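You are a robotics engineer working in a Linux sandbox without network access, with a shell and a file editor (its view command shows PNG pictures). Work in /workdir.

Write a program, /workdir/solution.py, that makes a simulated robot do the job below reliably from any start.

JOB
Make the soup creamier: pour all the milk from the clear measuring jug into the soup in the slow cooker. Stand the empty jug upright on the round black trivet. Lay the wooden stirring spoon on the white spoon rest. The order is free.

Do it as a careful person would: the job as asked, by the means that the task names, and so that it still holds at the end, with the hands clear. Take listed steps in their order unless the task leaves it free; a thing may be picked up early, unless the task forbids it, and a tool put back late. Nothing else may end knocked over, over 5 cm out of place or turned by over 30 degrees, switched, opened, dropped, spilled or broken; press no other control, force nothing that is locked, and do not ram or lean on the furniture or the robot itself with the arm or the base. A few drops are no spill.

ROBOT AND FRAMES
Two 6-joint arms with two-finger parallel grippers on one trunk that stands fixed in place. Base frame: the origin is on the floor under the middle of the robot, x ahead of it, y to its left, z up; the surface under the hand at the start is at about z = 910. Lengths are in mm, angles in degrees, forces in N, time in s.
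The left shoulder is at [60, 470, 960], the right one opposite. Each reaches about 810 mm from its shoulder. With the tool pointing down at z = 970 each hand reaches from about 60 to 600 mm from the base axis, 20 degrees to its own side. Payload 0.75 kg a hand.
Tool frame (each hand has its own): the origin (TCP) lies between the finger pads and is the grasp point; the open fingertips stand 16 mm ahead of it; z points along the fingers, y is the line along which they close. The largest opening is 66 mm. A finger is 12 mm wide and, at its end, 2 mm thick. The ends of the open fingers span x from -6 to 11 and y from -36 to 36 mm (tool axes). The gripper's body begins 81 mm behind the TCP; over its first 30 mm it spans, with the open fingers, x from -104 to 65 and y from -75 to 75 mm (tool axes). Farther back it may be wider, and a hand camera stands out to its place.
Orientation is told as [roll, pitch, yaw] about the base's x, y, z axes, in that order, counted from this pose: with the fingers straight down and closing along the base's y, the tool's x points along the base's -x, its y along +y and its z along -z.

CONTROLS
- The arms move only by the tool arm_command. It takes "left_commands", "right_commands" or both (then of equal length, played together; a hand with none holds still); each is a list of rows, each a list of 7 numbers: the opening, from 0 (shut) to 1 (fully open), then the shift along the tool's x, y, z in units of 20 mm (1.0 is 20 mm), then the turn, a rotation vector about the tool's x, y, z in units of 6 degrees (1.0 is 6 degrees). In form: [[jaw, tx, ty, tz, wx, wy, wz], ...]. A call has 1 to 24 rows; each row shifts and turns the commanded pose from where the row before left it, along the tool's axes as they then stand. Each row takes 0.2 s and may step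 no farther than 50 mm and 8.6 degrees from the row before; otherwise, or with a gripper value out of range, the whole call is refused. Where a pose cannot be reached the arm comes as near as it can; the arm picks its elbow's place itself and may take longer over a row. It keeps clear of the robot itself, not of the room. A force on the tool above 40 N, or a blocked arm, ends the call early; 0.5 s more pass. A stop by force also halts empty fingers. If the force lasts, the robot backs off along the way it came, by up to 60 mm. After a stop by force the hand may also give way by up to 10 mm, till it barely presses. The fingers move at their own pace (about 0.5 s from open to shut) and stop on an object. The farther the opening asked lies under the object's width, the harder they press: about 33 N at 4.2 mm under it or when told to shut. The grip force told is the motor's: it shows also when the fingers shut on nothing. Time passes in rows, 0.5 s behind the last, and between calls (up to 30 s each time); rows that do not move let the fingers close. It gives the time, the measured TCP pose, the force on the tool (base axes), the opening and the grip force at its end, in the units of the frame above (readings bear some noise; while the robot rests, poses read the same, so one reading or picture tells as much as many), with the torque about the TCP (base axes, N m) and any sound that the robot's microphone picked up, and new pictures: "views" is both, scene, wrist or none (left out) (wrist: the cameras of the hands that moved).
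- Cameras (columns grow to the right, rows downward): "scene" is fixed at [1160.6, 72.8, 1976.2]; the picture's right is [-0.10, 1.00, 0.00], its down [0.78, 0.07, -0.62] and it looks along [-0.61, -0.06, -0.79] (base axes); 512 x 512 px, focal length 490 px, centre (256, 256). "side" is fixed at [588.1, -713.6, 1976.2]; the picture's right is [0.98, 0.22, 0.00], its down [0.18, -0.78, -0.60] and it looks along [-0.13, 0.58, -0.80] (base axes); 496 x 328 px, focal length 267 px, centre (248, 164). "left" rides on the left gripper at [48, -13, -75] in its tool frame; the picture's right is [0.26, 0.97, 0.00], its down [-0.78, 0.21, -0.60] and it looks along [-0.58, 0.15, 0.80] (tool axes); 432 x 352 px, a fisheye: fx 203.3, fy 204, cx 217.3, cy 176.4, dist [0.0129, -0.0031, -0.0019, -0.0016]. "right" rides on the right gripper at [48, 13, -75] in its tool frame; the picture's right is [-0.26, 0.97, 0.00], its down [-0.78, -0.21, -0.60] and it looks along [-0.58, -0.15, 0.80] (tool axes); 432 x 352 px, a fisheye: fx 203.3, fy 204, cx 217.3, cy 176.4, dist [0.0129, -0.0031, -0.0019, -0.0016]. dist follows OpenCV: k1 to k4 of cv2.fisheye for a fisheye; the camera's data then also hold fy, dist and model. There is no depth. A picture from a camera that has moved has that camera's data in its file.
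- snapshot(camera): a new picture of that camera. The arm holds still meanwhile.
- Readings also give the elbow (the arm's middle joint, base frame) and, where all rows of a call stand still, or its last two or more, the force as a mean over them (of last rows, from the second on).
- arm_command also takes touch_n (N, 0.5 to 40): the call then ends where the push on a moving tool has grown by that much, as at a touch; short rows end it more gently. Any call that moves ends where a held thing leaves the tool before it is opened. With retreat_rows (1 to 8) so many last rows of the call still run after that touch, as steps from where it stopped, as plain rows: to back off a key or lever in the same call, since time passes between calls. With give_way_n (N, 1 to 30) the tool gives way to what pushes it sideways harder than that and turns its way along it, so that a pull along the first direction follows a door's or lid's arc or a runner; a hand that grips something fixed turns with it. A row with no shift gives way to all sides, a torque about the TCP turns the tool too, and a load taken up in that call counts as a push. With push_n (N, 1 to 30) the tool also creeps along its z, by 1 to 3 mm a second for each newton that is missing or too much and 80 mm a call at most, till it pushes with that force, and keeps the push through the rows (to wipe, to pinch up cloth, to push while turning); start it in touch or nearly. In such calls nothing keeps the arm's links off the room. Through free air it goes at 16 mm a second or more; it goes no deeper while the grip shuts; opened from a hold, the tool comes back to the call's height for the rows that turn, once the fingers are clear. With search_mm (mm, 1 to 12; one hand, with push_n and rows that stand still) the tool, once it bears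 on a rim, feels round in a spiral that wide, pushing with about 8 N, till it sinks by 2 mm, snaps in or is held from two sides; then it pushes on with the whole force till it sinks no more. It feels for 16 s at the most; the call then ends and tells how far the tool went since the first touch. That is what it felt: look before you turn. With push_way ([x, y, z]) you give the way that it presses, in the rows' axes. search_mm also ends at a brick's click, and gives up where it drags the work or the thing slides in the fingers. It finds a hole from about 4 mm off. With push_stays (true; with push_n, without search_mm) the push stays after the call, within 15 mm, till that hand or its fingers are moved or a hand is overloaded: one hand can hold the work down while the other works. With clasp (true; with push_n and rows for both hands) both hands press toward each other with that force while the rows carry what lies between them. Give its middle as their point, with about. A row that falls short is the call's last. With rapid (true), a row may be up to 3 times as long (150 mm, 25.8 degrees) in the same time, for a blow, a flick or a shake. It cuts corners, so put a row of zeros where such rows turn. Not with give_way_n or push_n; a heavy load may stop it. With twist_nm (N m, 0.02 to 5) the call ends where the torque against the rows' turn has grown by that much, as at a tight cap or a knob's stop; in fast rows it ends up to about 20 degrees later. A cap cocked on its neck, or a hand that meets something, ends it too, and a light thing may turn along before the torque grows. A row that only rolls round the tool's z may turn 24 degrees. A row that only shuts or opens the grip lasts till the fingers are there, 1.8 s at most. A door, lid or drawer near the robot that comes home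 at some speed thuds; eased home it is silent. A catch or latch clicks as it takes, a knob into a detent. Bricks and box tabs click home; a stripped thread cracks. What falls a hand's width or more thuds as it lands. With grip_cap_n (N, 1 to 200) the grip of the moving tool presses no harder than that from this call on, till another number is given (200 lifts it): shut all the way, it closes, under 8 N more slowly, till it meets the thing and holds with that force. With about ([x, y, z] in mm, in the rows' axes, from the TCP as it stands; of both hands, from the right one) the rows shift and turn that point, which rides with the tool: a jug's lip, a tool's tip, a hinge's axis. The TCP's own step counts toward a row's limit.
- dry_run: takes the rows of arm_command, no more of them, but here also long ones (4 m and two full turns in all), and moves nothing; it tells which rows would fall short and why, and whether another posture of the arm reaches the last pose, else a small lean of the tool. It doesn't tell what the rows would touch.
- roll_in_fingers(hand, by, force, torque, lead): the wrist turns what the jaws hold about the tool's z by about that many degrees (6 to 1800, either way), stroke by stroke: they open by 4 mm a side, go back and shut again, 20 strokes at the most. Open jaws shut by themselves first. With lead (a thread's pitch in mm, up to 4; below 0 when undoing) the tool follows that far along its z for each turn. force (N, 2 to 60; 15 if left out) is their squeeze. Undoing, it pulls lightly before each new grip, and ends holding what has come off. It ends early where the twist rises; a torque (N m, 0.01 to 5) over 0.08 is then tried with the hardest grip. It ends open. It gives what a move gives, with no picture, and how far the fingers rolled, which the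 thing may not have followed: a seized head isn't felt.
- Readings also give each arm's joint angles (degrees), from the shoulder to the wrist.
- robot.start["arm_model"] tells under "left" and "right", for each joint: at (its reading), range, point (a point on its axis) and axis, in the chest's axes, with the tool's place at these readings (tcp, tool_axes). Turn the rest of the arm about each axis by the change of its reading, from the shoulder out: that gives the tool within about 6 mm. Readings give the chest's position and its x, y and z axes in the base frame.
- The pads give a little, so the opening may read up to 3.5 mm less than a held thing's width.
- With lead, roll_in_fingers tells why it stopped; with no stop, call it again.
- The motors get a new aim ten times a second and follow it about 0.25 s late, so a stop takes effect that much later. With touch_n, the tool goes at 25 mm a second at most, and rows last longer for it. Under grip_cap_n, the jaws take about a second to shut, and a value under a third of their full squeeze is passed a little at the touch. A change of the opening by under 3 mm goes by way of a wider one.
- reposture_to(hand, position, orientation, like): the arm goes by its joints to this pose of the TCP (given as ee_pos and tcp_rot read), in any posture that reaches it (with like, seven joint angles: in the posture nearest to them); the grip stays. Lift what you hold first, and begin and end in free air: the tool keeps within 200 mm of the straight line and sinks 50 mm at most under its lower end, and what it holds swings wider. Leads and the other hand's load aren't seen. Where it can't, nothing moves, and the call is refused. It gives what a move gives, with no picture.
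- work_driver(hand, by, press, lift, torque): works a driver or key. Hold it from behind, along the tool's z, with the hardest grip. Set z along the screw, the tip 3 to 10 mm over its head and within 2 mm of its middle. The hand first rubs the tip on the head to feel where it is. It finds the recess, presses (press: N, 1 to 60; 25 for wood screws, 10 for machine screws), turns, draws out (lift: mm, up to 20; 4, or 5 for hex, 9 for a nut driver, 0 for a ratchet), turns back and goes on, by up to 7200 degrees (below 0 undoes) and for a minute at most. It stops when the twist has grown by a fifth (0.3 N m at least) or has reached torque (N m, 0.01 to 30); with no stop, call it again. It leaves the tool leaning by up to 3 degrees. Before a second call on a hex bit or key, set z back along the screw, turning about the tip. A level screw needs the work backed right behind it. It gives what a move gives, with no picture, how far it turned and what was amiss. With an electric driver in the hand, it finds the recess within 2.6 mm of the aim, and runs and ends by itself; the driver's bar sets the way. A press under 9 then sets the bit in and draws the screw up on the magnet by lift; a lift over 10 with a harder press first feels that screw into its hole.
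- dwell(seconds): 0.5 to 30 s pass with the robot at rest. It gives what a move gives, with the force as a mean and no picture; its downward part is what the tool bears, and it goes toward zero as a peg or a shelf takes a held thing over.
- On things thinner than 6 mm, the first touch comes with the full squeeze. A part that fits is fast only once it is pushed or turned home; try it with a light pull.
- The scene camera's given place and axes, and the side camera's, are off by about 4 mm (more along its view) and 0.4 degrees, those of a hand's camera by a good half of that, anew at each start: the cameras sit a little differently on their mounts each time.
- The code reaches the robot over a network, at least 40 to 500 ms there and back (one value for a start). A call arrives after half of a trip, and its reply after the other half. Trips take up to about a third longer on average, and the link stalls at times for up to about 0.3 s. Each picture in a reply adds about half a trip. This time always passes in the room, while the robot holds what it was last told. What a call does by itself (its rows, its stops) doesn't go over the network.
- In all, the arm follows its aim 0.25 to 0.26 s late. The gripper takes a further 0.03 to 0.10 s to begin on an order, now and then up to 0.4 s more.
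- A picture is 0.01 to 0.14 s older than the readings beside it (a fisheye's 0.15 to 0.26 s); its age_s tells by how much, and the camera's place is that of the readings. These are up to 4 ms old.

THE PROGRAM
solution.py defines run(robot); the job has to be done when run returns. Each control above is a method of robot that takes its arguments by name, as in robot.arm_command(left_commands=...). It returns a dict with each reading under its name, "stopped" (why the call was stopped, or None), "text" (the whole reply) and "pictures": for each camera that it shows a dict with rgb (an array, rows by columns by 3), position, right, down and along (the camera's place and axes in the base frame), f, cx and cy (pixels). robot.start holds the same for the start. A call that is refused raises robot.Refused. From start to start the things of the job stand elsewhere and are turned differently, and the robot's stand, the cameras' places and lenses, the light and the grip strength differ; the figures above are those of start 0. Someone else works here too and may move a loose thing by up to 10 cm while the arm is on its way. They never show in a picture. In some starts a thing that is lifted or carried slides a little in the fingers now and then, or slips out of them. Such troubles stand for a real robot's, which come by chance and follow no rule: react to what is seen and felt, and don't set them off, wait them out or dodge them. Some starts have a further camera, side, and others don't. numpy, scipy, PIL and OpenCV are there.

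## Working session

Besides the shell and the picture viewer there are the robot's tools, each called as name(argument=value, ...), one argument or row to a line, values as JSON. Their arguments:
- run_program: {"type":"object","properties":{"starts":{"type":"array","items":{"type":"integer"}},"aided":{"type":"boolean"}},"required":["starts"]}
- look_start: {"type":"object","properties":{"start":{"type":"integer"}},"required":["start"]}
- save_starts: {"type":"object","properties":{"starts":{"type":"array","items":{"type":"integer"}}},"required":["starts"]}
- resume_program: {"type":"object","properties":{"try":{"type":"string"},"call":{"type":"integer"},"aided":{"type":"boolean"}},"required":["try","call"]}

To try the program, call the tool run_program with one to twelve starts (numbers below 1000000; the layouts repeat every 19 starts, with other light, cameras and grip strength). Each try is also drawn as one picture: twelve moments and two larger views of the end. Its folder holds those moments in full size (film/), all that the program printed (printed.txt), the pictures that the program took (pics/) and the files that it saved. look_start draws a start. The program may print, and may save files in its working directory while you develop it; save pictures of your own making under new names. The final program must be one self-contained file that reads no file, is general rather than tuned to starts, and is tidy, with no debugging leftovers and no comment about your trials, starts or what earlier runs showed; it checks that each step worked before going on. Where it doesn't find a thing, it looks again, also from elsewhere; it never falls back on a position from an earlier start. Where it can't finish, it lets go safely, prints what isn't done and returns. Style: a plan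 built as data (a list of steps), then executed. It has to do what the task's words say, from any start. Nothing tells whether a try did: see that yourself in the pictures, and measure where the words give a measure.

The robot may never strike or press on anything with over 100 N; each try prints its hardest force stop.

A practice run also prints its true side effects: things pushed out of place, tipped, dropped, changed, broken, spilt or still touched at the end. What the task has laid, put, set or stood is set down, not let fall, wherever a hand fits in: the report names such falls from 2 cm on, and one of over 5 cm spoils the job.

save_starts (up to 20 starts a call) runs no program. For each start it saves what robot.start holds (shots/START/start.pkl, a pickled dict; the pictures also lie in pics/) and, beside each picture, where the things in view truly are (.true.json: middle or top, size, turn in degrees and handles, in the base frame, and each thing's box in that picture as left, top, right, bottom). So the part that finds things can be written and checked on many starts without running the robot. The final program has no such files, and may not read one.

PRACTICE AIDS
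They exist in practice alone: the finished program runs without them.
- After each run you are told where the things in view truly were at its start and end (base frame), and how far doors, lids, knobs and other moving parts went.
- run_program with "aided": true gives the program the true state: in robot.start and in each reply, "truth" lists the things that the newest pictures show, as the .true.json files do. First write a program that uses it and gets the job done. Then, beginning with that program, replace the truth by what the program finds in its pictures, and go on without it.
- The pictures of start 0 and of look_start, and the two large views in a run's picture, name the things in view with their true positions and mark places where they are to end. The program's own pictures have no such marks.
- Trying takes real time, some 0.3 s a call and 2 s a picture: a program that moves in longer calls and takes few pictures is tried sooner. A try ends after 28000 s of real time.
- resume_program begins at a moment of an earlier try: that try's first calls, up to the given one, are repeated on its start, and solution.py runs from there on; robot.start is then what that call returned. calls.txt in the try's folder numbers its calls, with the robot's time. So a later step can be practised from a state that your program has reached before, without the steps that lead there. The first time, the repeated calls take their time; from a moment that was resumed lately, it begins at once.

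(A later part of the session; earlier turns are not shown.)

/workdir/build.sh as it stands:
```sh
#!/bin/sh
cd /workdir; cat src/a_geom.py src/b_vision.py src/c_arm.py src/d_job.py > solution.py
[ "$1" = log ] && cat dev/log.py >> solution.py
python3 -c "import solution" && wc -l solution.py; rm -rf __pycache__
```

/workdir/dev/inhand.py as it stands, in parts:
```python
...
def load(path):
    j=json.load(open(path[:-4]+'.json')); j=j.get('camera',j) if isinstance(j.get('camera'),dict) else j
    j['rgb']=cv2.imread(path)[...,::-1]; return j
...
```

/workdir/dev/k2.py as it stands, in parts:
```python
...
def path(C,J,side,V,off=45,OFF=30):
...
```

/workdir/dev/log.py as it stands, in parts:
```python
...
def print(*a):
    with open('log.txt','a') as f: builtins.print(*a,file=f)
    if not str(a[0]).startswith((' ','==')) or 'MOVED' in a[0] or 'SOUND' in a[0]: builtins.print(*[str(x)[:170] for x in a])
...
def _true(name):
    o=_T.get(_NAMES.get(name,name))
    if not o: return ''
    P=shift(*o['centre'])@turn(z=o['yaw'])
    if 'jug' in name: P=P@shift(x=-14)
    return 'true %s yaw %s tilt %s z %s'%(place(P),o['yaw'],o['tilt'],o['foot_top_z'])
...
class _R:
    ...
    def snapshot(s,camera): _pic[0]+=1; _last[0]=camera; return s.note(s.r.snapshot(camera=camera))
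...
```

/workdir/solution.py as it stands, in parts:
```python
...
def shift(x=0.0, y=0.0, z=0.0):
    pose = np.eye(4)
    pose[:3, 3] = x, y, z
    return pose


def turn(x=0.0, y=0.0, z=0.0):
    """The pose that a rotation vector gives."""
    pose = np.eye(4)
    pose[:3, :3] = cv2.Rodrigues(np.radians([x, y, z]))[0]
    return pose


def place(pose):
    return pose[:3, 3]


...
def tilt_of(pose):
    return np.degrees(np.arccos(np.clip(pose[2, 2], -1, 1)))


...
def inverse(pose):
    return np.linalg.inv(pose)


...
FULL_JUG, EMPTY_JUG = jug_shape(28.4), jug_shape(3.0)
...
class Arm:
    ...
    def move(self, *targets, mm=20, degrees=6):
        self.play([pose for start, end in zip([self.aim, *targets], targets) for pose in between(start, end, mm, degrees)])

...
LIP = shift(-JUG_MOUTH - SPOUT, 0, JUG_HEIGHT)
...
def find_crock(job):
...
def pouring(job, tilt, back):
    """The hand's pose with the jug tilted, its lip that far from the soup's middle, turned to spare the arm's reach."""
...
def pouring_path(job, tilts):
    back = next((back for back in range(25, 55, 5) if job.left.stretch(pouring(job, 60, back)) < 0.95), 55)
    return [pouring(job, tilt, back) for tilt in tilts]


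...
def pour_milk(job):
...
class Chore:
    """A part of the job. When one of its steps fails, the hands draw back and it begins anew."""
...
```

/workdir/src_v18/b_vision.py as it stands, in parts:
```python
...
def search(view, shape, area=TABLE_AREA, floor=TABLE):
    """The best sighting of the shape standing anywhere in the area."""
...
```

```bash
cd /workdir && grep -n -E "^JUG_|^SPOUT|^CROCK_|^TABLE|^HANDLE" solution.py; cat dev/log.py; sed -n '/^class Job/,/^# ----/p' solution.py
```

```text
16:TABLE = 910.0
204:TABLE_AREA = (150.0, 950.0, -800.0, 620.0)
206:JUG_HEIGHT, JUG_FOOT, JUG_MOUTH, SPOUT = 145.0, 50.0, 60.0, 12.0
207:HANDLE_THICKNESS, HANDLE_WIDTH = 10.6, 21.6
208:HANDLE_LINE = [(93, 36), (95.6, 115), (94.4, 121.3), (90.7, 126.9), (85, 130.6), (78.5, 131.8), (63, 131.8)]
209:CROCK_HEIGHT, CROCK_OPENING, CROCK_OUTSIDE = 217.0, (139.0, 108.0), (172.0, 140.0)
279:HANDLE = evenly([(x, 0, z) for x, z in HANDLE_LINE], 4.5)
898:HANDLE_GRIP = shift(95.5, 0, 107)
899:HANDLE_DEPTHS = (10, 16, 22, 28)    # how far the grasp point goes past the handle's middle, try by try
902:JUG_CARRIED = TABLE + CROCK_HEIGHT + 55     # the height of its lowest point over the slow cooker
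903:JUG_HOVER = 45.0
904:JUG_DROP = 40.0     # the soft arm comes down this far before a look, so that it hangs as it will when lowering
905:JUG_STALL = 4.6


# ======== development logging
import pickle, time, builtins
def print(*a):
    with open('log.txt','a') as f: builtins.print(*a,file=f)
    if not str(a[0]).startswith((' ','==')) or 'MOVED' in a[0] or 'SOUND' in a[0]: builtins.print(*[str(x)[:170] for x in a])
np.set_printoptions(suppress=True,precision=1,linewidth=220)
_T={}; _pic=[0]
def _P(p): return np.r_[place(p),yaw_of(p),rotation_vector(p[:3,:3]@levelled(p)[:3,:3].T)[:2]]
_NAMES={'slow cooker':'stoneware crock'}
def _true(name):
    o=_T.get(_NAMES.get(name,name))
    if not o: return ''
    P=shift(*o['centre'])@turn(z=o['yaw'])
    if 'jug' in name: P=P@shift(x=-14)
    return 'true %s yaw %s tilt %s z %s'%(place(P),o['yaw'],o['tilt'],o['foot_top_z'])
def _wrap(name):
    f=globals()[name]
    def g(view,shape,*a,**k):
        _d[0]+=1; r=f(view,shape,*a,**k); _d[0]-=1
        if _d[0]==0:
            print('   #%d %s %s %s'%(view.n,view.cam,name,shape.name+(' (empty)' if shape is EMPTY_JUG else '')),_P(r.pose),'merit %.2f fit %.2f shown %.2f col %.2f'%(r.merit,r.fit,r.shown,r.colour),_true(shape.name))
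            _LOG.append(dict(n=view.n,cam=view.cam,fn=name,shape=shape.name,empty=shape is EMPTY_JUG,args=a,pose=r.pose,merit=r.merit,fit=r.fit,shown=r.shown,tool=view.tool,opening=view.opening,truth=dict(_T))); pickle.dump(_LOG,open('log.pkl','wb'))
        return r
    globals()[name]=g
_d=[0]; _LOG=[]; _last=['']
for _n in('search','track'): _wrap(_n)
_vi=View.__init__
def _init(self,picture,tool=None,opening=None): _vi(self,picture,tool,opening); self.n=_pic[0]; self.cam=_last[0]; self.tool=tool; self.opening=opening
View.__init__=_init
def _show(a,tag):
    r=a.reading;h=a.side
    print('   %s %s t %.0f'%(h,tag,r['time']),place(a.pose),'err',difference(a.pose,a.aim)[:3],'F',r[h+'_force'],'tw %.2f'%(np.dot(r[h+'_torque'],a.pose[:3,2])),'gf',r[h+'_gripper_force'],'w',a.width,'q',np.delete(r[h+'_joint angles'],2).round(0),r.get('stopped') or '',_true(a.load.name) if a.load else '',r.get('sound') or '')
_low=[False]
_play=Arm.play
def _p(self,poses):
    try: _play(self,poses)
    finally:
        if 'out of reach' in self.reading['text']: print('   SHORT',[l for l in self.reading['text'].split('\n') if 'out of reach' in l])
        if len(poses)>5 or _low[0] or self.reading.get('stopped'): _show(self,'lower' if _low[0] else 'move')
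Arm.play=_p
_lower=Arm.lower
def _l(self,h,s):
    print('   lower to %.1f'%h); _low[0]=True
    try: return _lower(self,h,s)
    finally: _low[0]=False
Arm.lower=_l
_attempt=attempt
def attempt(job,*steps):
    def named(s):
        def g(job): print('==',s.__name__); s(job)
        g.__name__=s.__name__; return g
    return _attempt(job,*map(named,steps))
_J=[]
_ji=Job.__init__
def _jinit(s,r): _ji(s,r); _J.append(s)
Job.__init__=_jinit
def _held(n): return any(a.load and a.load.name==n for j in _J for a in(j.left,j.right))
class _R:
    def __init__(s,r): s.r=r; s.start=r.start; s.Refused=r.Refused; s.note(r.start)
    def note(s,o):
        t=o.get('truth') or []
        for x in t:
            old=_T.get(x['name'])
            if old and x['name'] in('measuring jug','stoneware crock','trivet','wooden spoon','spoon rest') and not _held(x['name']) and np.hypot(*np.subtract(x['centre'],old['centre'])[:2])>12: print('   MOVED',x['name'],old['centre'],old['yaw'],'->',x['centre'],x['yaw'],'t',o.get('time'))
            if x['name'] in('measuring jug','stoneware crock','trivet','wooden spoon','spoon rest'): _T[x['name']]=x
        if 'text' in o:
            for l in o['text'].split('\n'):
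                if any(k in l.lower() for k in('sound','thud','heard','click')): print('   SOUND',l)
        return o
    def snapshot(s,camera): _pic[0]+=1; _last[0]=camera; return s.note(s.r.snapshot(camera=camera))
    def arm_command(s,**k): return s.note(s.r.arm_command(**k))
    def reposture_to(s,**k): print('   REPOSTURE',k); return s.note(s.r.reposture_to(**k))
_run=run
def run(robot): _run(_R(robot))
_grasp=grasp
def grasp(arm,*a):
    try: _grasp(arm,*a)
    finally: _show(arm,'grasped')
_release=release
def release(arm,o):
    n=arm.load.name; b=_true(n); _release(arm,o); _show(arm,'released'); print('     ',b); arm.look(); print('     ',_true(n))
class Job:
    """The robot, and where it last saw each thing."""

    def __init__(self, robot):
        self.robot = robot
        self.left, self.right = Arm(robot, "left"), Arm(robot, "right")
        self.cameras = [name for name in robot.start["pictures"] if name not in ("left", "right")]
        self.seen, self.first_seen, self.camera_errors = {}, {}, {}
        self.jug = FULL_JUG

    def view_of(self, shape, view):
        """The view without what is known to cover a thing."""
        if shape is not CROCK and CROCK.name in self.seen and not view.on_hand:
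            view.hide(carry(self.seen[CROCK.name], oval(*CROCK_OUTSIDE, CROCK_HEIGHT)))
        if shape is TRIVET and self.left.load and not view.on_hand:
            view.hide(carry(self.left.load_pose, oval(JUG_MOUTH, JUG_MOUTH, JUG_HEIGHT)))
        if shape is REST and SPOON.name in self.seen:
            hide_spoon(view, self.seen[SPOON.name])
        return view

    def fixed_sightings(self, shape):
        """The poses at which the fixed cameras surely see a thing, by camera, the surest first."""
        found = {camera: search(self.view_of(shape, View(self.robot.snapshot(camera=camera)["pictures"][camera])), shape)
                 for camera in self.cameras}
        return {camera: levelled(found[camera].pose) for camera in sorted(found, key=lambda camera: -found[camera].merit)
                if found[camera].merit > shape.sure}

    def sightings_nearby(self, shape):
        return {camera: pose for camera, pose in self.fixed_sightings(shape).items()
                if flat_distance(pose, self.seen[shape.name]) < FARTHEST_PUSH}

    def guesses(self, arm, shape):
        """Where a thing may be: by the fixed cameras, where it just was, then by the hand's camera."""
        yield from self.fixed_sightings(shape).values()
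        if shape.name in self.seen:
            yield levelled(self.seen[shape.name])
        for x, y in LOOKOUTS[arm.side]:
            arm.swing(arm.within_reach(shift(x, y, TABLE) @ pointing(0, 60) @ shift(z=-330)))
            sighting = search(self.view_of(shape, arm.look()), shape)
            if sighting.merit > shape.sure - 0.1:
                yield levelled(sighting.pose)

    def find(self, arm, shape, viewpoint):
        """A thing's pose as the hand's camera sees it from a viewpoint that goes with it, following it if it moves."""
        for guess in self.guesses(arm, shape):
            for _ in range(3):
                if np.linalg.norm(place(guess) - arm.shoulder) > sum(arm.links):
                    break
                arm.swing(arm.within_reach(viewpoint(guess)))
                pose = spot(self.view_of(shape, arm.look()), shape, guess)
                if pose is None:
                    break
                if flat_distance(pose, guess) < 50:
                    self.seen[shape.name] = pose
                    self.first_seen.setdefault(shape.name, on_table(pose))
                    return pose
                guess = levelled(pose)
        raise Trouble(f"the {shape.name} is not to be found")

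    def watch(self, shape):
        """Learn the fixed cameras' errors at a thing that the hand has just measured."""
        errors = {camera: difference(pose, self.seen[shape.name]) for camera, pose in self.sightings_nearby(shape).items()}
        likely = {camera: error for camera, error in errors.items() if np.linalg.norm(error[:2]) < 40}
        if errors and not likely:
            raise Trouble(f"the {shape.name} is no longer where it was")
        self.camera_errors.update(likely)

    def has_moved(self, shape):
        """Whether the fixed cameras show the watched thing at a new place, which is then noted."""
        poses = [nudged(pose, -self.camera_errors[camera]) for camera, pose in self.sightings_nearby(shape).items()
                 if camera in self.camera_errors]
        moved = bool(poses) and all(flat_distance(pose, self.seen[shape.name]) > 8 for pose in poses)
        if moved:
            self.seen[shape.name] = poses[0]
        return moved


def confirm(view, shape, pose, reach):
    """The pose of a thing that has to be within reach of where it was seen before."""
    sighting = track(view, shape, pose, (reach,) * 3, (reach, reach, reach / 2, 3, 3, reach / 10))
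    if sighting.fit < FITS or distance(sighting.pose, pose) > 1.5 * reach:
        raise Trouble(f"the {shape.name} is no longer where it was")
    return sighting.pose


def close_in(arm, shape, pose, stations):
    """Go by stations (the hand's pose in the thing's frame, and how far off the thing may be), looking at each."""
    for station, reach in stations:
        hand = arm.within_reach(pose @ station)
        arm.swing(hand, mm=15)
        arm.settle(hand)
        pose = confirm(arm.look(), shape, pose, reach)
    return pose


def grasp(arm, shape, pose, grip, widths):
    """Take the thing as the hand's load, if the shut fingers show it between them."""
    if not widths[0] < arm.width < widths[1]:
        raise Trouble(f"the fingers missed the {shape.name}")
    arm.load = Load(shape.name, grip, pose, shape.has_handle)


def release(arm, opening):
    arm.load = None
    arm.set_opening(opening)


def overview(pose):
    return shift(*place(pose)) @ pointing(0, 70) @ shift(z=-250)


# ---------------------------------------------------------------- the spoon
```

```bash
cd /workdir && cat > dev/drain.py <<'E'

def _shot(job,tag):
    arm=job.left; arm.wait(1.0)
    from PIL import Image
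    for cam in ['left']+job.cameras:
        p=job.robot.snapshot(camera=cam)['pictures'][cam]
        Image.fromarray(p['rgb']).save(f'{tag}_{cam}.png')
        if cam=='left': pickle.dump(dict(p=p,tool=arm.pose,jug=arm.load_pose),open(tag+'.pkl','wb'))
    print('shot',tag,'tilt read %.1f'%tilt_of(arm.load_pose),_true('measuring jug'),'w',arm.width,'q',np.round(arm.reading['left_joint angles']))
def drain(job):
    arm=job.left
    arm.move(pouring(job, 0, 60), mm=12, degrees=3); find_crock(job)
    _shot(job,'a_full0')
    arm.move(*pouring_path(job, range(0, 56, 5)), mm=10, degrees=3); _shot(job,'b_full55')
    for k,(tilt,wait) in enumerate([(105,4),(105,25),(120,10),(135,10)]):
        arm.move(*pouring_path(job, range(60, tilt + 1, 5)), mm=6, degrees=1.3); arm.wait(wait-1)
        _shot(job,f'c{k}_at{tilt}')
        arm.move(*pouring_path(job, range(tilt, 54, -5)), mm=15, degrees=4); arm.wait(3)
        _shot(job,f'd{k}_after{tilt}_{wait}')
        arm.move(*pouring_path(job, range(55, -1, -5)), mm=15, degrees=4); arm.wait(2)
        _shot(job,f'e{k}_level{tilt}_{wait}')
        arm.move(*pouring_path(job, range(0, 56, 5)), mm=10, degrees=3)
    job.jug=EMPTY_JUG
PLAN=[Chore('drain test',(find_crock,pick_up_jug,lift_jug,drain,right_jug,check_hold,stand_jug),check_jug,put_jug_back)]
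ATTEMPTS=1
E
./build.sh log && cat dev/drain.py >> solution.py
```

```text
1247 solution.py
```

run_program(
  starts=[113],
  aided=true,
)

```text
start 113: the program ran to its end; ended at 200 s after 95 calls; force stops 0; side effects: milk jug tipped; milk jug is still touched; picture: runs/055_start113/film.png
truly, at the start (base frame, mm): measuring jug middle [330.0, 215.0, 983.0], turned 90.0 degrees; stoneware crock middle [600.0, 300.0, 1055.0], turned 76.0 degrees; trivet middle [370.0, -30.0, 920.0], turned 90.0 degrees; wooden spoon middle [364.0, -313.0, 917.0], turned -93.0 degrees; spoon rest middle [468.0, -280.0, 925.0], turned 90.0 degrees; pepper shaker middle [310.0, -530.0, 954.0], turned 130.0 degrees; carrot piece middle [540.0, 401.0, 1094.0], turned 76.0 degrees; potato chunk middle [533.0, 361.0, 1093.0], turned 76.0 degrees; potato chunk middle [543.0, 399.0, 1072.0], turned 76.0 degrees; carrot piece middle [524.0, 323.0, 1093.0], turned 76.0 degrees; potato chunk middle [542.0, 361.0, 1072.0], turned 76.0 degrees; beef crumble middle [550.0, 363.0, 1094.0], turned 76.0 degrees; potato chunk middle [541.0, 361.0, 1040.0], turned 76.0 degrees; melting cheese piece middle [576.0, 398.0, 1097.0], turned 76.0 degrees; potato chunk middle [539.0, 325.0, 1072.0], turned 76.0 degrees; carrot piece middle [553.0, 335.0, 1094.0], turned 76.0 degrees
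truly, at the end (base frame, mm): measuring jug middle [552.0, 317.0, 1245.0], turned -147.0 degrees; stoneware crock middle [600.0, 300.0, 1055.0], turned 76.0 degrees; trivet middle [370.0, -30.0, 920.0], turned 90.0 degrees; wooden spoon middle [364.0, -313.0, 917.0], turned -93.0 degrees; spoon rest middle [468.0, -280.0, 925.0], turned 90.0 degrees; pepper shaker middle [310.0, -530.0, 954.0], turned 130.0 degrees; potato chunk middle [546.0, 313.0, 1094.0], turned 76.0 degrees; potato chunk middle [568.0, 225.0, 1095.0], turned 76.0 degrees; carrot piece middle [524.0, 323.0, 1093.0], turned 76.0 degrees; carrot piece middle [553.0, 335.0, 1094.0], turned 76.0 degrees; potato chunk middle [621.0, 279.0, 1095.0], turned 76.0 degrees; carrot piece middle [576.0, 344.0, 1094.0], turned 76.0 degrees; melting cheese piece middle [600.0, 333.0, 1095.0], turned 76.0 degrees; beef crumble middle [611.0, 218.0, 1098.0], turned 76.0 degrees; potato chunk middle [624.0, 232.0, 1096.0], turned 76.0 degrees; potato chunk middle [642.0, 260.0, 1097.0], turned 76.0 degrees
truly, parts that move: left lid clip turns from 90 (shut) to 16 (open) degrees: 16 at the start, 16 to 16 on the way, 16 at the end; right lid clip turns from 90 (shut) to 16 (open) degrees: 16 at the start, 16 to 16 on the way, 16 at the end
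shot a_full0 tilt read 1.4 true [ 456.1  402.4 1242. ] yaw 116.0 tilt 6 z [1160.0, 1325.0] w 4.5 q [ 18. -27.   0. 102. -56.  53.  55.]
shot b_full55 tilt read 55.3 true [ 551.2  403.1 1269. ] yaw 95.0 tilt 58 z [1151.0, 1387.0] w 3.6 q [ 18.   2.   0.  62. -52.  52. -10.]
shot c0_at105 tilt read 104.2 true [ 611.6  364.4 1264. ] yaw -118.0 tilt 106 z [1161.0, 1368.0] w 3.4 q [  18.    3.    0.   73.    8.   12. -113.]
shot d0_after105_4 tilt read 55.8 true [ 554.2  400.1 1264. ] yaw 95.0 tilt 59 z [1146.0, 1383.0] w 2.9 q [ 18.   3.   0.  62. -52.  51. -10.]
shot e0_level105_4 tilt read 1.8 true [ 492.1  387.4 1243. ] yaw 116.0 tilt 13 z [1153.0, 1333.0] w 2.9 q [ 18. -19.   0.  96. -57.  52.  57.]
shot c1_at105 tilt read 104.3 true [ 605.4  362.2 1267. ] yaw -127.0 tilt 106 z [1160.0, 1374.0] w 2.2 q [  17.    2.    0.   74.   11.   13. -115.]
shot d1_after105_25 tilt read 55.8 true [ 554.2  399.2 1268. ] yaw 99.0 tilt 59 z [1151.0, 1386.0] w 2.2 q [ 17.   3.   0.  62. -52.  51. -11.]
shot e1_level105_25 tilt read 2.1 true [ 489.6  389.6 1246. ] yaw 118.0 tilt 15 z [1154.0, 1338.0] w 2.2 q [ 17. -19.   0.  95. -57.  53.  56.]
drain: the left arm did not get there: out of reach
put jug back: the left arm did not get there: out of reach
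NOT DONE: drain test.
```

```bash
cd /workdir && cp dev/final_v18.py solution.py; cd runs/055_start113 && ls *.png && tail -12 log.txt | cut -c1-330 && python -c "
from PIL import Image, ImageDraw
import glob
fs=sorted(glob.glob('*_left.png'),key=lambda f:(f[1] if f[1].isdigit() else '',f))
W=Image.new('RGB',(3*432,3*352))
for i,f in enumerate(fs):
    im=Image.open(f).convert('RGB'); ImageDraw.Draw(im).text((4,4),f,fill=(255,0,0)); W.paste(im,(i%3*432,i//3*352))
W.save('/workdir/dev/drain.png')"
```

```text
a_full0_left.png
a_full0_scene.png
a_full0_side.png
b_full55_left.png
b_full55_scene.png
b_full55_side.png
c0_at105_left.png
c0_at105_scene.png
c0_at105_side.png
c1_at105_left.png
c1_at105_scene.png
c1_at105_side.png
d0_after105_4_left.png
d0_after105_4_scene.png
d0_after105_4_side.png
d1_after105_25_left.png
d1_after105_25_scene.png
d1_after105_25_side.png
e0_level105_4_left.png
e0_level105_4_scene.png
e0_level105_4_side.png
e1_level105_25_left.png
e1_level105_25_scene.png
e1_level105_25_side.png
film.png
   left move t 171 [ 471.5  480.4 1276.9] err [ 7.4 -0.8 -8. ] F [11.1, -4.8, 6.6] tw 0.09 gf 33.3 w 2.2 q [ 17. -19.  95. -57.  53.  56.]  true [ 489.6  389.6 1246. ] yaw 118.0 tilt 15 z [1154.0, 1338.0] 
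shot e1_level105_25 tilt read 2.1 true [ 489.6  389.6 1246. ] yaw 118.0 tilt 15 z [1154.0, 1338.0] w 2.2 q [ 17. -19.   0.  95. -57.  53.  56.]
   left move t 179 [ 566.2  440.6 1357.2] err [-0.   0.3 -3. ] F [-13.3, 2.7, -10.8] tw 0.08 gf 33.1 w 2.2 q [ 17.   2.  62. -52.  52. -10.]  true [ 547.2  401.2 1274. ] yaw 99.0 tilt 59 z [1156.0, 1392.0] 
   REPOSTURE {'hand': 'left', 'position': [556.1874962794416, 270.40062462529437, 1350.2216158502442], 'orientation': [97.54598679761142, 26.00045698141247, -116.4478168992658], 'like': [17.3, -0.2, 0.0, 78.7, 60.5, 14.1, -174.2]}
   left move t 196 [ 569.9  265.6 1330.9] err [ 13.7  -4.8 -19.3] F [15.1, -2.0, 3.3] tw -0.17 gf 33.0 w 2.2 q [  17.   -0.   79.   61.   14. -175.]  true [ 600.7  342.1 1271. ] yaw -134.0 tilt 118 z [1156.0, 1387.0] 
drain: the left arm did not get there: out of reach
== draw_back
== put_jug_back
   REPOSTURE {'hand': 'left', 'position': [530.4069365192481, 272.31662717424274, 1342.7606607668445], 'orientation': [98.1946151984611, 10.850092262889403, -112.8540855762186], 'like': [22.3, -6.2, 0.0, 89.1, 45.4, 2.5, -144.2]}
   left move t 200 [ 542.   266.5 1320. ] err [ 11.6  -5.8 -22.8] F [2.8, -4.3, -3.5] tw 0.02 gf 32.7 w 2.2 q [  22.   -6.   89.   45.    3. -146.]  true [ 563.7  324.6 1245. ] yaw -147.0 tilt 103 z [1138.0, 1353.0] 
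put jug back: the left arm did not get there: out of reach
NOT DONE: drain test.
```

View /workdir/dev/drain.png

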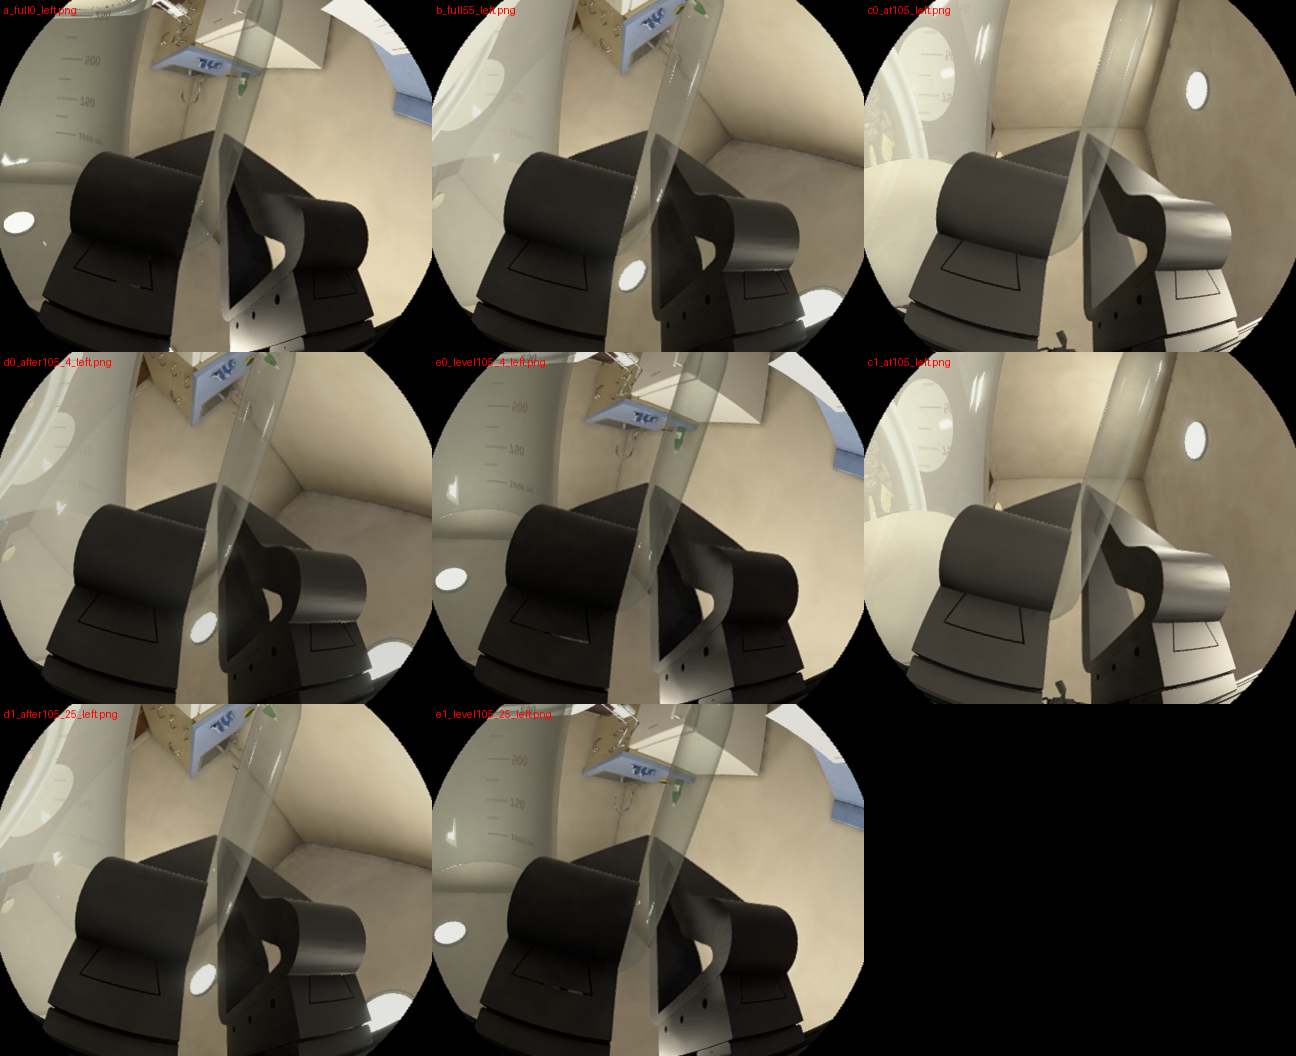

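```bash
cd /workdir/runs/055_start113 && python -c "
from PIL import Image, ImageDraw
import glob
fs=sorted(glob.glob('*_scene.png'),key=lambda f:(f[1] if f[1].isdigit() else '',f))
W=Image.new('RGB',(3*440,3*440))
for i,f in enumerate(fs):
    im=Image.open(f).convert('RGB').crop((340,200,512,372)).resize((440,440),Image.LANCZOS); ImageDraw.Draw(im).text((4,4),f,fill=(255,0,0)); W.paste(im,(i%3*440,i//3*440))
W.save('/workdir/dev/drain.png')"
```

```text
(no output)
```

View /workdir/dev/drain.png

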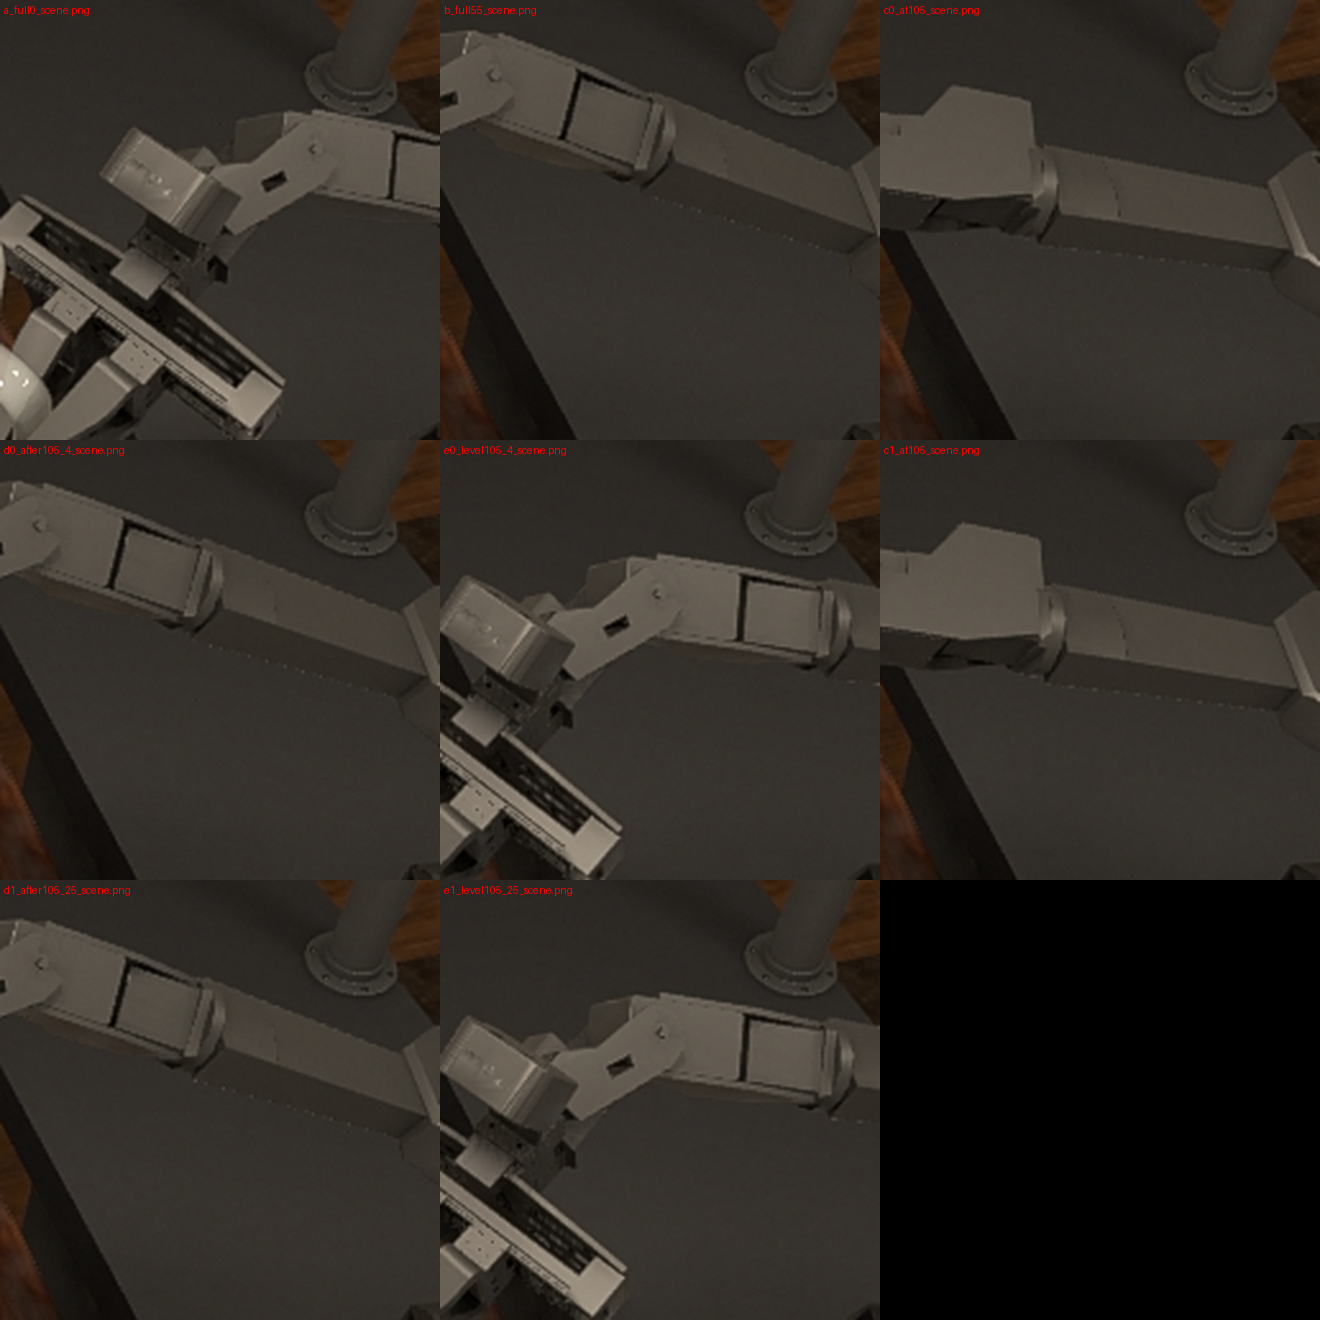

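```bash
cd /workdir && cat > dev/drainview.py <<'E'
import sys,glob,json,pickle,os,numpy as np
from PIL import Image, ImageDraw
d,cam,half=sys.argv[1],sys.argv[2],int(sys.argv[3])
c=json.load(open(f'{d}/pics/000_{cam}.json'))
fs=sorted(glob.glob(f'{d}/*_{cam}.png'),key=lambda f:(os.path.basename(f)[1] if os.path.basename(f)[1].isdigit() else '',f))
n=3 if len(fs)<=9 else 4; s=1320//n
W=Image.new('RGB',(n*s,-(-len(fs)//n)*s))
for i,f in enumerate(fs):
    J=pickle.load(open(f.replace(f'_{cam}.png','.pkl'),'rb'))['jug']; p=(J@[0,0,60,1])[:3]-c['position']
    u,v=[c['f']*p@np.array(c[a])/(p@np.array(c['along']))+c[k] for a,k in(('right','cx'),('down','cy'))]
    im=Image.open(f).convert('RGB').crop((int(u)-half,int(v)-half,int(u)+half,int(v)+half)).resize((s,s),Image.LANCZOS)
    ImageDraw.Draw(im).text((4,4),os.path.basename(f),fill=(255,0,0)); W.paste(im,(i%n*s,i//n*s))
W.save(f'dev/drain_{cam}.png')
E
python dev/drainview.py runs/055_start113 scene 80; python dev/drainview.py runs/055_start113 side 40
```

```text
(no output)
```

View /workdir/dev/drain_scene.png

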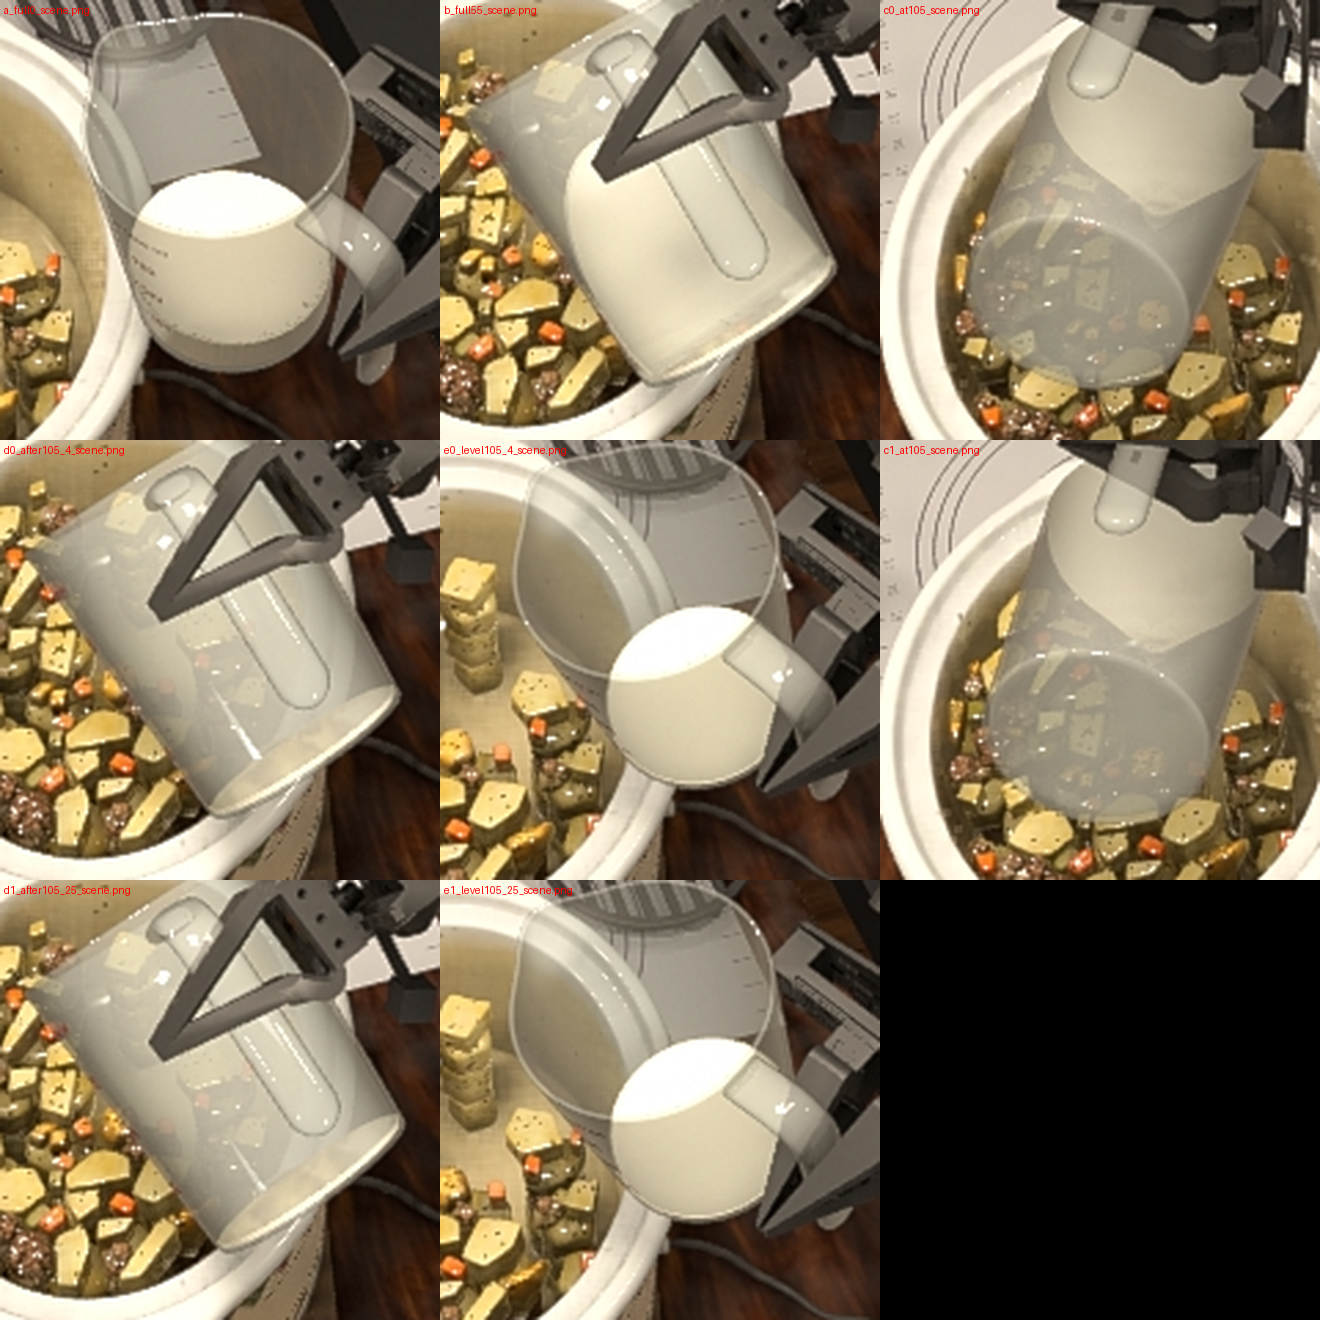

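```bash
cd /workdir && python - <<'E'
import json,pickle,numpy as np
from PIL import Image, ImageDraw
d='runs/055_start113'; c=json.load(open(f'{d}/pics/000_scene.json'))
W=Image.new('RGB',(1320,440))
for i,t in enumerate(['b_full55','d0_after105_4','d1_after105_25']):
    J=pickle.load(open(f'{d}/{t}.pkl','rb'))['jug']; p=(J@[-35,0,10,1])[:3]-c['position']
    u,v=[c['f']*p@np.array(c[a])/(p@np.array(c['along']))+c[k] for a,k in(('right','cx'),('down','cy'))]
    im=Image.open(f'{d}/{t}_scene.png').convert('RGB').crop((int(u)-35,int(v)-35,int(u)+35,int(v)+35)).resize((440,440),Image.BICUBIC)
    ImageDraw.Draw(im).text((4,4),t,fill=(255,0,0)); W.paste(im,(i*440,0))
W.save('dev/drain.png')
import glob,re
rows=[]
for f in sorted(glob.glob('runs/0[1-5]*/log.txt')):
    L=open(f).read().split('\n')
    for i,l in enumerate(L):
        if l.startswith('== pour_milk'):
            seg=[]
            for m in L[i+1:]:
                if m.startswith('=='): break
                q=re.search(r' q \[([^\]]*)\]',m)
                if q and 'left' in m: seg.append([float(x) for x in q[1].split()])
            if seg:
                k=max(seg,key=lambda q:abs(q[-1])); rows.append((f.split('/')[1],k))
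print(len(rows))
for r in sorted(rows,key=lambda r:-abs(r[1][-1]))[:25]: print(r)
print(sorted({int(r[0].split('start')[1])%19 for r in rows}))
s=pickle.load(open('shots/0/start.pkl','rb')); print(s['arm_model']['left']['range'])
E
```

```text
84
('041_start53', [16.0, 9.0, 66.0, -17.0, 14.0, 120.0])
('041_start51', [16.0, 1.0, 75.0, -15.0, 12.0, 118.0])
('041_start69', [22.0, 10.0, 65.0, 13.0, 14.0, -117.0])
('041_start47', [16.0, 9.0, 66.0, 12.0, 14.0, -116.0])
('041_start61', [20.0, 8.0, 67.0, -12.0, 13.0, 116.0])
('041_start74', [21.0, 10.0, 65.0, 10.0, 14.0, -114.0])
('050_start36', [20.0, 11.0, 63.0, 10.0, 15.0, -114.0])
('051_start48', [18.0, 4.0, 71.0, -10.0, 13.0, 114.0])
('049_start104', [16.0, 12.0, 62.0, 10.0, 15.0, -113.0])
('049_start69', [21.0, 11.0, 62.0, 9.0, 15.0, -113.0])
('050_start60', [17.0, 4.0, 72.0, 10.0, 13.0, -113.0])
('050_start61', [19.0, 12.0, 61.0, -10.0, 16.0, 113.0])
('051_start61', [20.0, 13.0, 60.0, -9.0, 16.0, 113.0])
('053_start39', [15.0, 17.0, 52.0, 9.0, 18.0, -113.0])
('049_start47', [16.0, 12.0, 62.0, 9.0, 15.0, -112.0])
('050_start26', [21.0, 12.0, 62.0, 8.0, 16.0, -112.0])
('050_start38', [20.0, 12.0, 62.0, 8.0, 15.0, -112.0])
('050_start5', [27.0, 13.0, 61.0, -9.0, 16.0, 112.0])
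('051_start13', [18.0, 9.0, 65.0, -9.0, 15.0, 112.0])
('051_start36', [20.0, 17.0, 54.0, 7.0, 18.0, -112.0])
('051_start74', [20.0, 12.0, 62.0, 7.0, 16.0, -112.0])
('052_start48', [17.0, 5.0, 71.0, -8.0, 13.0, 112.0])
('052_start61', [20.0, 12.0, 60.0, -8.0, 16.0, 112.0])
('053_start61', [20.0, 12.0, 61.0, -9.0, 16.0, 112.0])
('053_start74', [20.0, 12.0, 62.0, 8.0, 16.0, -112.0])
[0, 1, 2, 3, 4, 5, 6, 7, 8, 9, 10, 11, 12, 13, 14, 15, 16, 17, 18]
[[-175.0, 175.0], [-104.0, 70.0], [0.0, 0.0], [2.0, 178.0], [-175.0, 175.0], [-105.0, 126.0], [-175.0, 175.0]]
```

View /workdir/dev/drain.png

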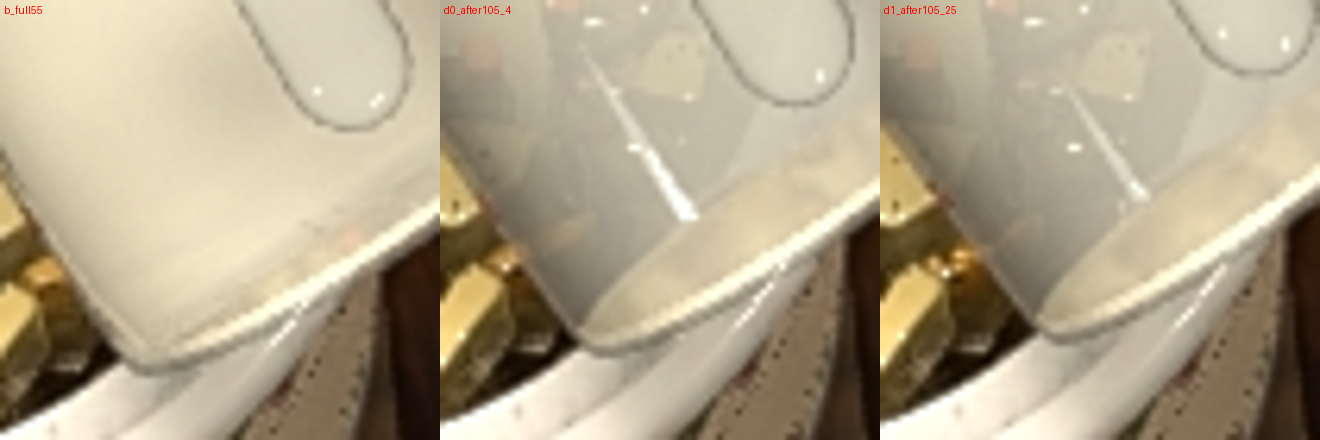

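```bash
cd /workdir && python - <<'E'
s=open('dev/drain.py').read()
head=s[:s.index('def drain(job):')]
open('dev/drain2.py','w').write(head+'''def drain(job):
    arm=job.left
    pour_milk(job); _shot(job,'c0_at105')
    at=arm.aim
    sign=max((1,-1),key=lambda k: tilt_of(at@turn(z=30*k)@inverse(arm.load.grip)))
    steep=at@turn(z=33*sign)
    lip=lambda hand: place(hand@inverse(arm.load.grip)@LIP)
    steep=shift(*(lip(at)-lip(steep))*(0.5,0.5,1)+(0,0,10))@steep
    arm.move(steep,mm=4,degrees=1.5); arm.wait(15); _shot(job,'c1_steep')
    arm.move(at,mm=6,degrees=2)
PLAN=[Chore('drain test',(find_crock,pick_up_jug,lift_jug,drain,right_jug,check_hold,stand_jug),check_jug,put_jug_back)]
ATTEMPTS=1
''')
E
./build.sh log && cat dev/drain2.py >> solution.py
```

```text
1247 solution.py
```

run_program(
  starts=[113,118],
  aided=true,
)

```text
start 113: the program ran to its end; ended at 171 s after 94 calls; force stops 0; side effects: none; picture: runs/056_start113/film.png
truly, at the start (base frame, mm): measuring jug middle [330.0, 215.0, 983.0], turned 90.0 degrees; stoneware crock middle [600.0, 300.0, 1055.0], turned 76.0 degrees; trivet middle [370.0, -30.0, 920.0], turned 90.0 degrees; wooden spoon middle [364.0, -313.0, 917.0], turned -93.0 degrees; spoon rest middle [468.0, -280.0, 925.0], turned 90.0 degrees; pepper shaker middle [310.0, -530.0, 954.0], turned 130.0 degrees; carrot piece middle [540.0, 401.0, 1094.0], turned 76.0 degrees; potato chunk middle [533.0, 361.0, 1093.0], turned 76.0 degrees; potato chunk middle [543.0, 399.0, 1072.0], turned 76.0 degrees; carrot piece middle [524.0, 323.0, 1093.0], turned 76.0 degrees; potato chunk middle [542.0, 361.0, 1072.0], turned 76.0 degrees; beef crumble middle [550.0, 363.0, 1094.0], turned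 76.0 degrees; potato chunk middle [541.0, 361.0, 1040.0], turned 76.0 degrees; melting cheese piece middle [576.0, 398.0, 1097.0], turned 76.0 degrees; potato chunk middle [539.0, 325.0, 1072.0], turned 76.0 degrees; carrot piece middle [553.0, 335.0, 1094.0], turned 76.0 degrees
truly, at the end (base frame, mm): measuring jug middle [378.0, -14.0, 1001.0], turned 62.0 degrees; stoneware crock middle [600.0, 300.0, 1055.0], turned 76.0 degrees; trivet middle [370.0, -31.0, 920.0], turned 90.0 degrees; wooden spoon middle [364.0, -313.0, 917.0], turned -93.0 degrees; spoon rest middle [468.0, -280.0, 925.0], turned 90.0 degrees; pepper shaker middle [310.0, -530.0, 954.0], turned 130.0 degrees; carrot piece middle [540.0, 401.0, 1094.0], turned 76.0 degrees; potato chunk middle [533.0, 361.0, 1093.0], turned 76.0 degrees; potato chunk middle [543.0, 399.0, 1072.0], turned 76.0 degrees; carrot piece middle [524.0, 323.0, 1093.0], turned 76.0 degrees; potato chunk middle [542.0, 361.0, 1072.0], turned 76.0 degrees; beef crumble middle [550.0, 363.0, 1094.0], turned 76.0 degrees; potato chunk middle [541.0, 361.0, 1040.0], turned 76.0 degrees; melting cheese piece middle [576.0, 398.0, 1097.0], turned 76.0 degrees; potato chunk middle [539.0, 325.0, 1072.0], turned 76.0 degrees; carrot piece middle [553.0, 335.0, 1094.0], turned 76.0 degrees
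truly, parts that move: left lid clip turns from 90 (shut) to 16 (open) degrees: 16 at the start, 16 to 16 on the way, 16 at the end; right lid clip turns from 90 (shut) to 16 (open) degrees: 16 at the start, 16 to 16 on the way, 16 at the end
shot c0_at105 tilt read 104.5 true [ 617.4  362.5 1264. ] yaw -117.0 tilt 105 z [1160.0, 1368.0] w 4.8 q [  18.    2.    0.   74.    9.   12. -113.]
shot c1_steep tilt read 136.0 true [ 609.   347.1 1285. ] yaw -111.0 tilt 137 z [1165.0, 1404.0] w 4.8 q [  25.    2.    0.   78.  -34.   10. -104.]
Done: drain test.

start 118: the program ran to its end; ended at 194 s after 99 calls; force stops 0; side effects: none; picture: runs/056_start118/film.png
truly, at the start (base frame, mm): measuring jug middle [369.0, 124.0, 983.0], turned -98.0 degrees; stoneware crock middle [650.0, 250.0, 1055.0], turned 76.0 degrees; trivet middle [420.0, -80.0, 920.0], turned 90.0 degrees; wooden spoon middle [399.0, -350.0, 917.0], turned 90.0 degrees; spoon rest middle [507.0, -350.0, 925.0], turned -94.0 degrees; pepper shaker middle [360.0, -580.0, 954.0], turned 130.0 degrees; carrot piece middle [590.0, 351.0, 1094.0], turned 76.0 degrees; potato chunk middle [583.0, 311.0, 1093.0], turned 76.0 degrees; potato chunk middle [593.0, 349.0, 1072.0], turned 76.0 degrees; potato chunk middle [592.0, 311.0, 1072.0], turned 76.0 degrees; carrot piece middle [574.0, 273.0, 1093.0], turned 76.0 degrees; beef crumble middle [600.0, 313.0, 1094.0], turned 76.0 degrees; potato chunk middle [591.0, 311.0, 1040.0], turned 76.0 degrees; melting cheese piece middle [626.0, 348.0, 1097.0], turned 76.0 degrees; potato chunk middle [589.0, 275.0, 1072.0], turned 76.0 degrees; carrot piece middle [603.0, 285.0, 1094.0], turned 76.0 degrees
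truly, at the end (base frame, mm): measuring jug middle [407.0, -91.0, 1001.0], turned -179.0 degrees; stoneware crock middle [650.0, 250.0, 1055.0], turned 76.0 degrees; trivet middle [420.0, -80.0, 920.0], turned 90.0 degrees; wooden spoon middle [399.0, -350.0, 917.0], turned 90.0 degrees; spoon rest middle [507.0, -350.0, 925.0], turned -94.0 degrees; pepper shaker middle [360.0, -580.0, 954.0], turned 130.0 degrees; carrot piece middle [590.0, 351.0, 1094.0], turned 76.0 degrees; potato chunk middle [583.0, 311.0, 1093.0], turned 76.0 degrees; potato chunk middle [593.0, 349.0, 1072.0], turned 76.0 degrees; potato chunk middle [592.0, 311.0, 1072.0], turned 76.0 degrees; carrot piece middle [574.0, 273.0, 1093.0], turned 76.0 degrees; beef crumble middle [600.0, 313.0, 1094.0], turned 76.0 degrees; potato chunk middle [591.0, 311.0, 1040.0], turned 76.0 degrees; melting cheese piece middle [626.0, 348.0, 1097.0], turned 76.0 degrees; slow cooker cord middle [348.0, 345.0, 822.0]; potato chunk middle [589.0, 275.0, 1072.0], turned 76.0 degrees
truly, parts that move: left lid clip turns from 90 (shut) to 16 (open) degrees: 16 at the start, 16 to 16 on the way, 16 at the end
shot c0_at105 tilt read 103.4 true [ 608.3  205.2 1254. ] yaw 66.0 tilt 106 z [1145.0, 1362.0] w 5.0 q [ 20.  11.   0.  62.  -6.  16. 109.]
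shot c1_steep tilt read 135.4 true [ 612.2  219.8 1278. ] yaw 70.0 tilt 138 z [1157.0, 1400.0] w 5.0 q [ 14.  10.   0.  67.  26.  12. 112.]
Done: drain test.
```

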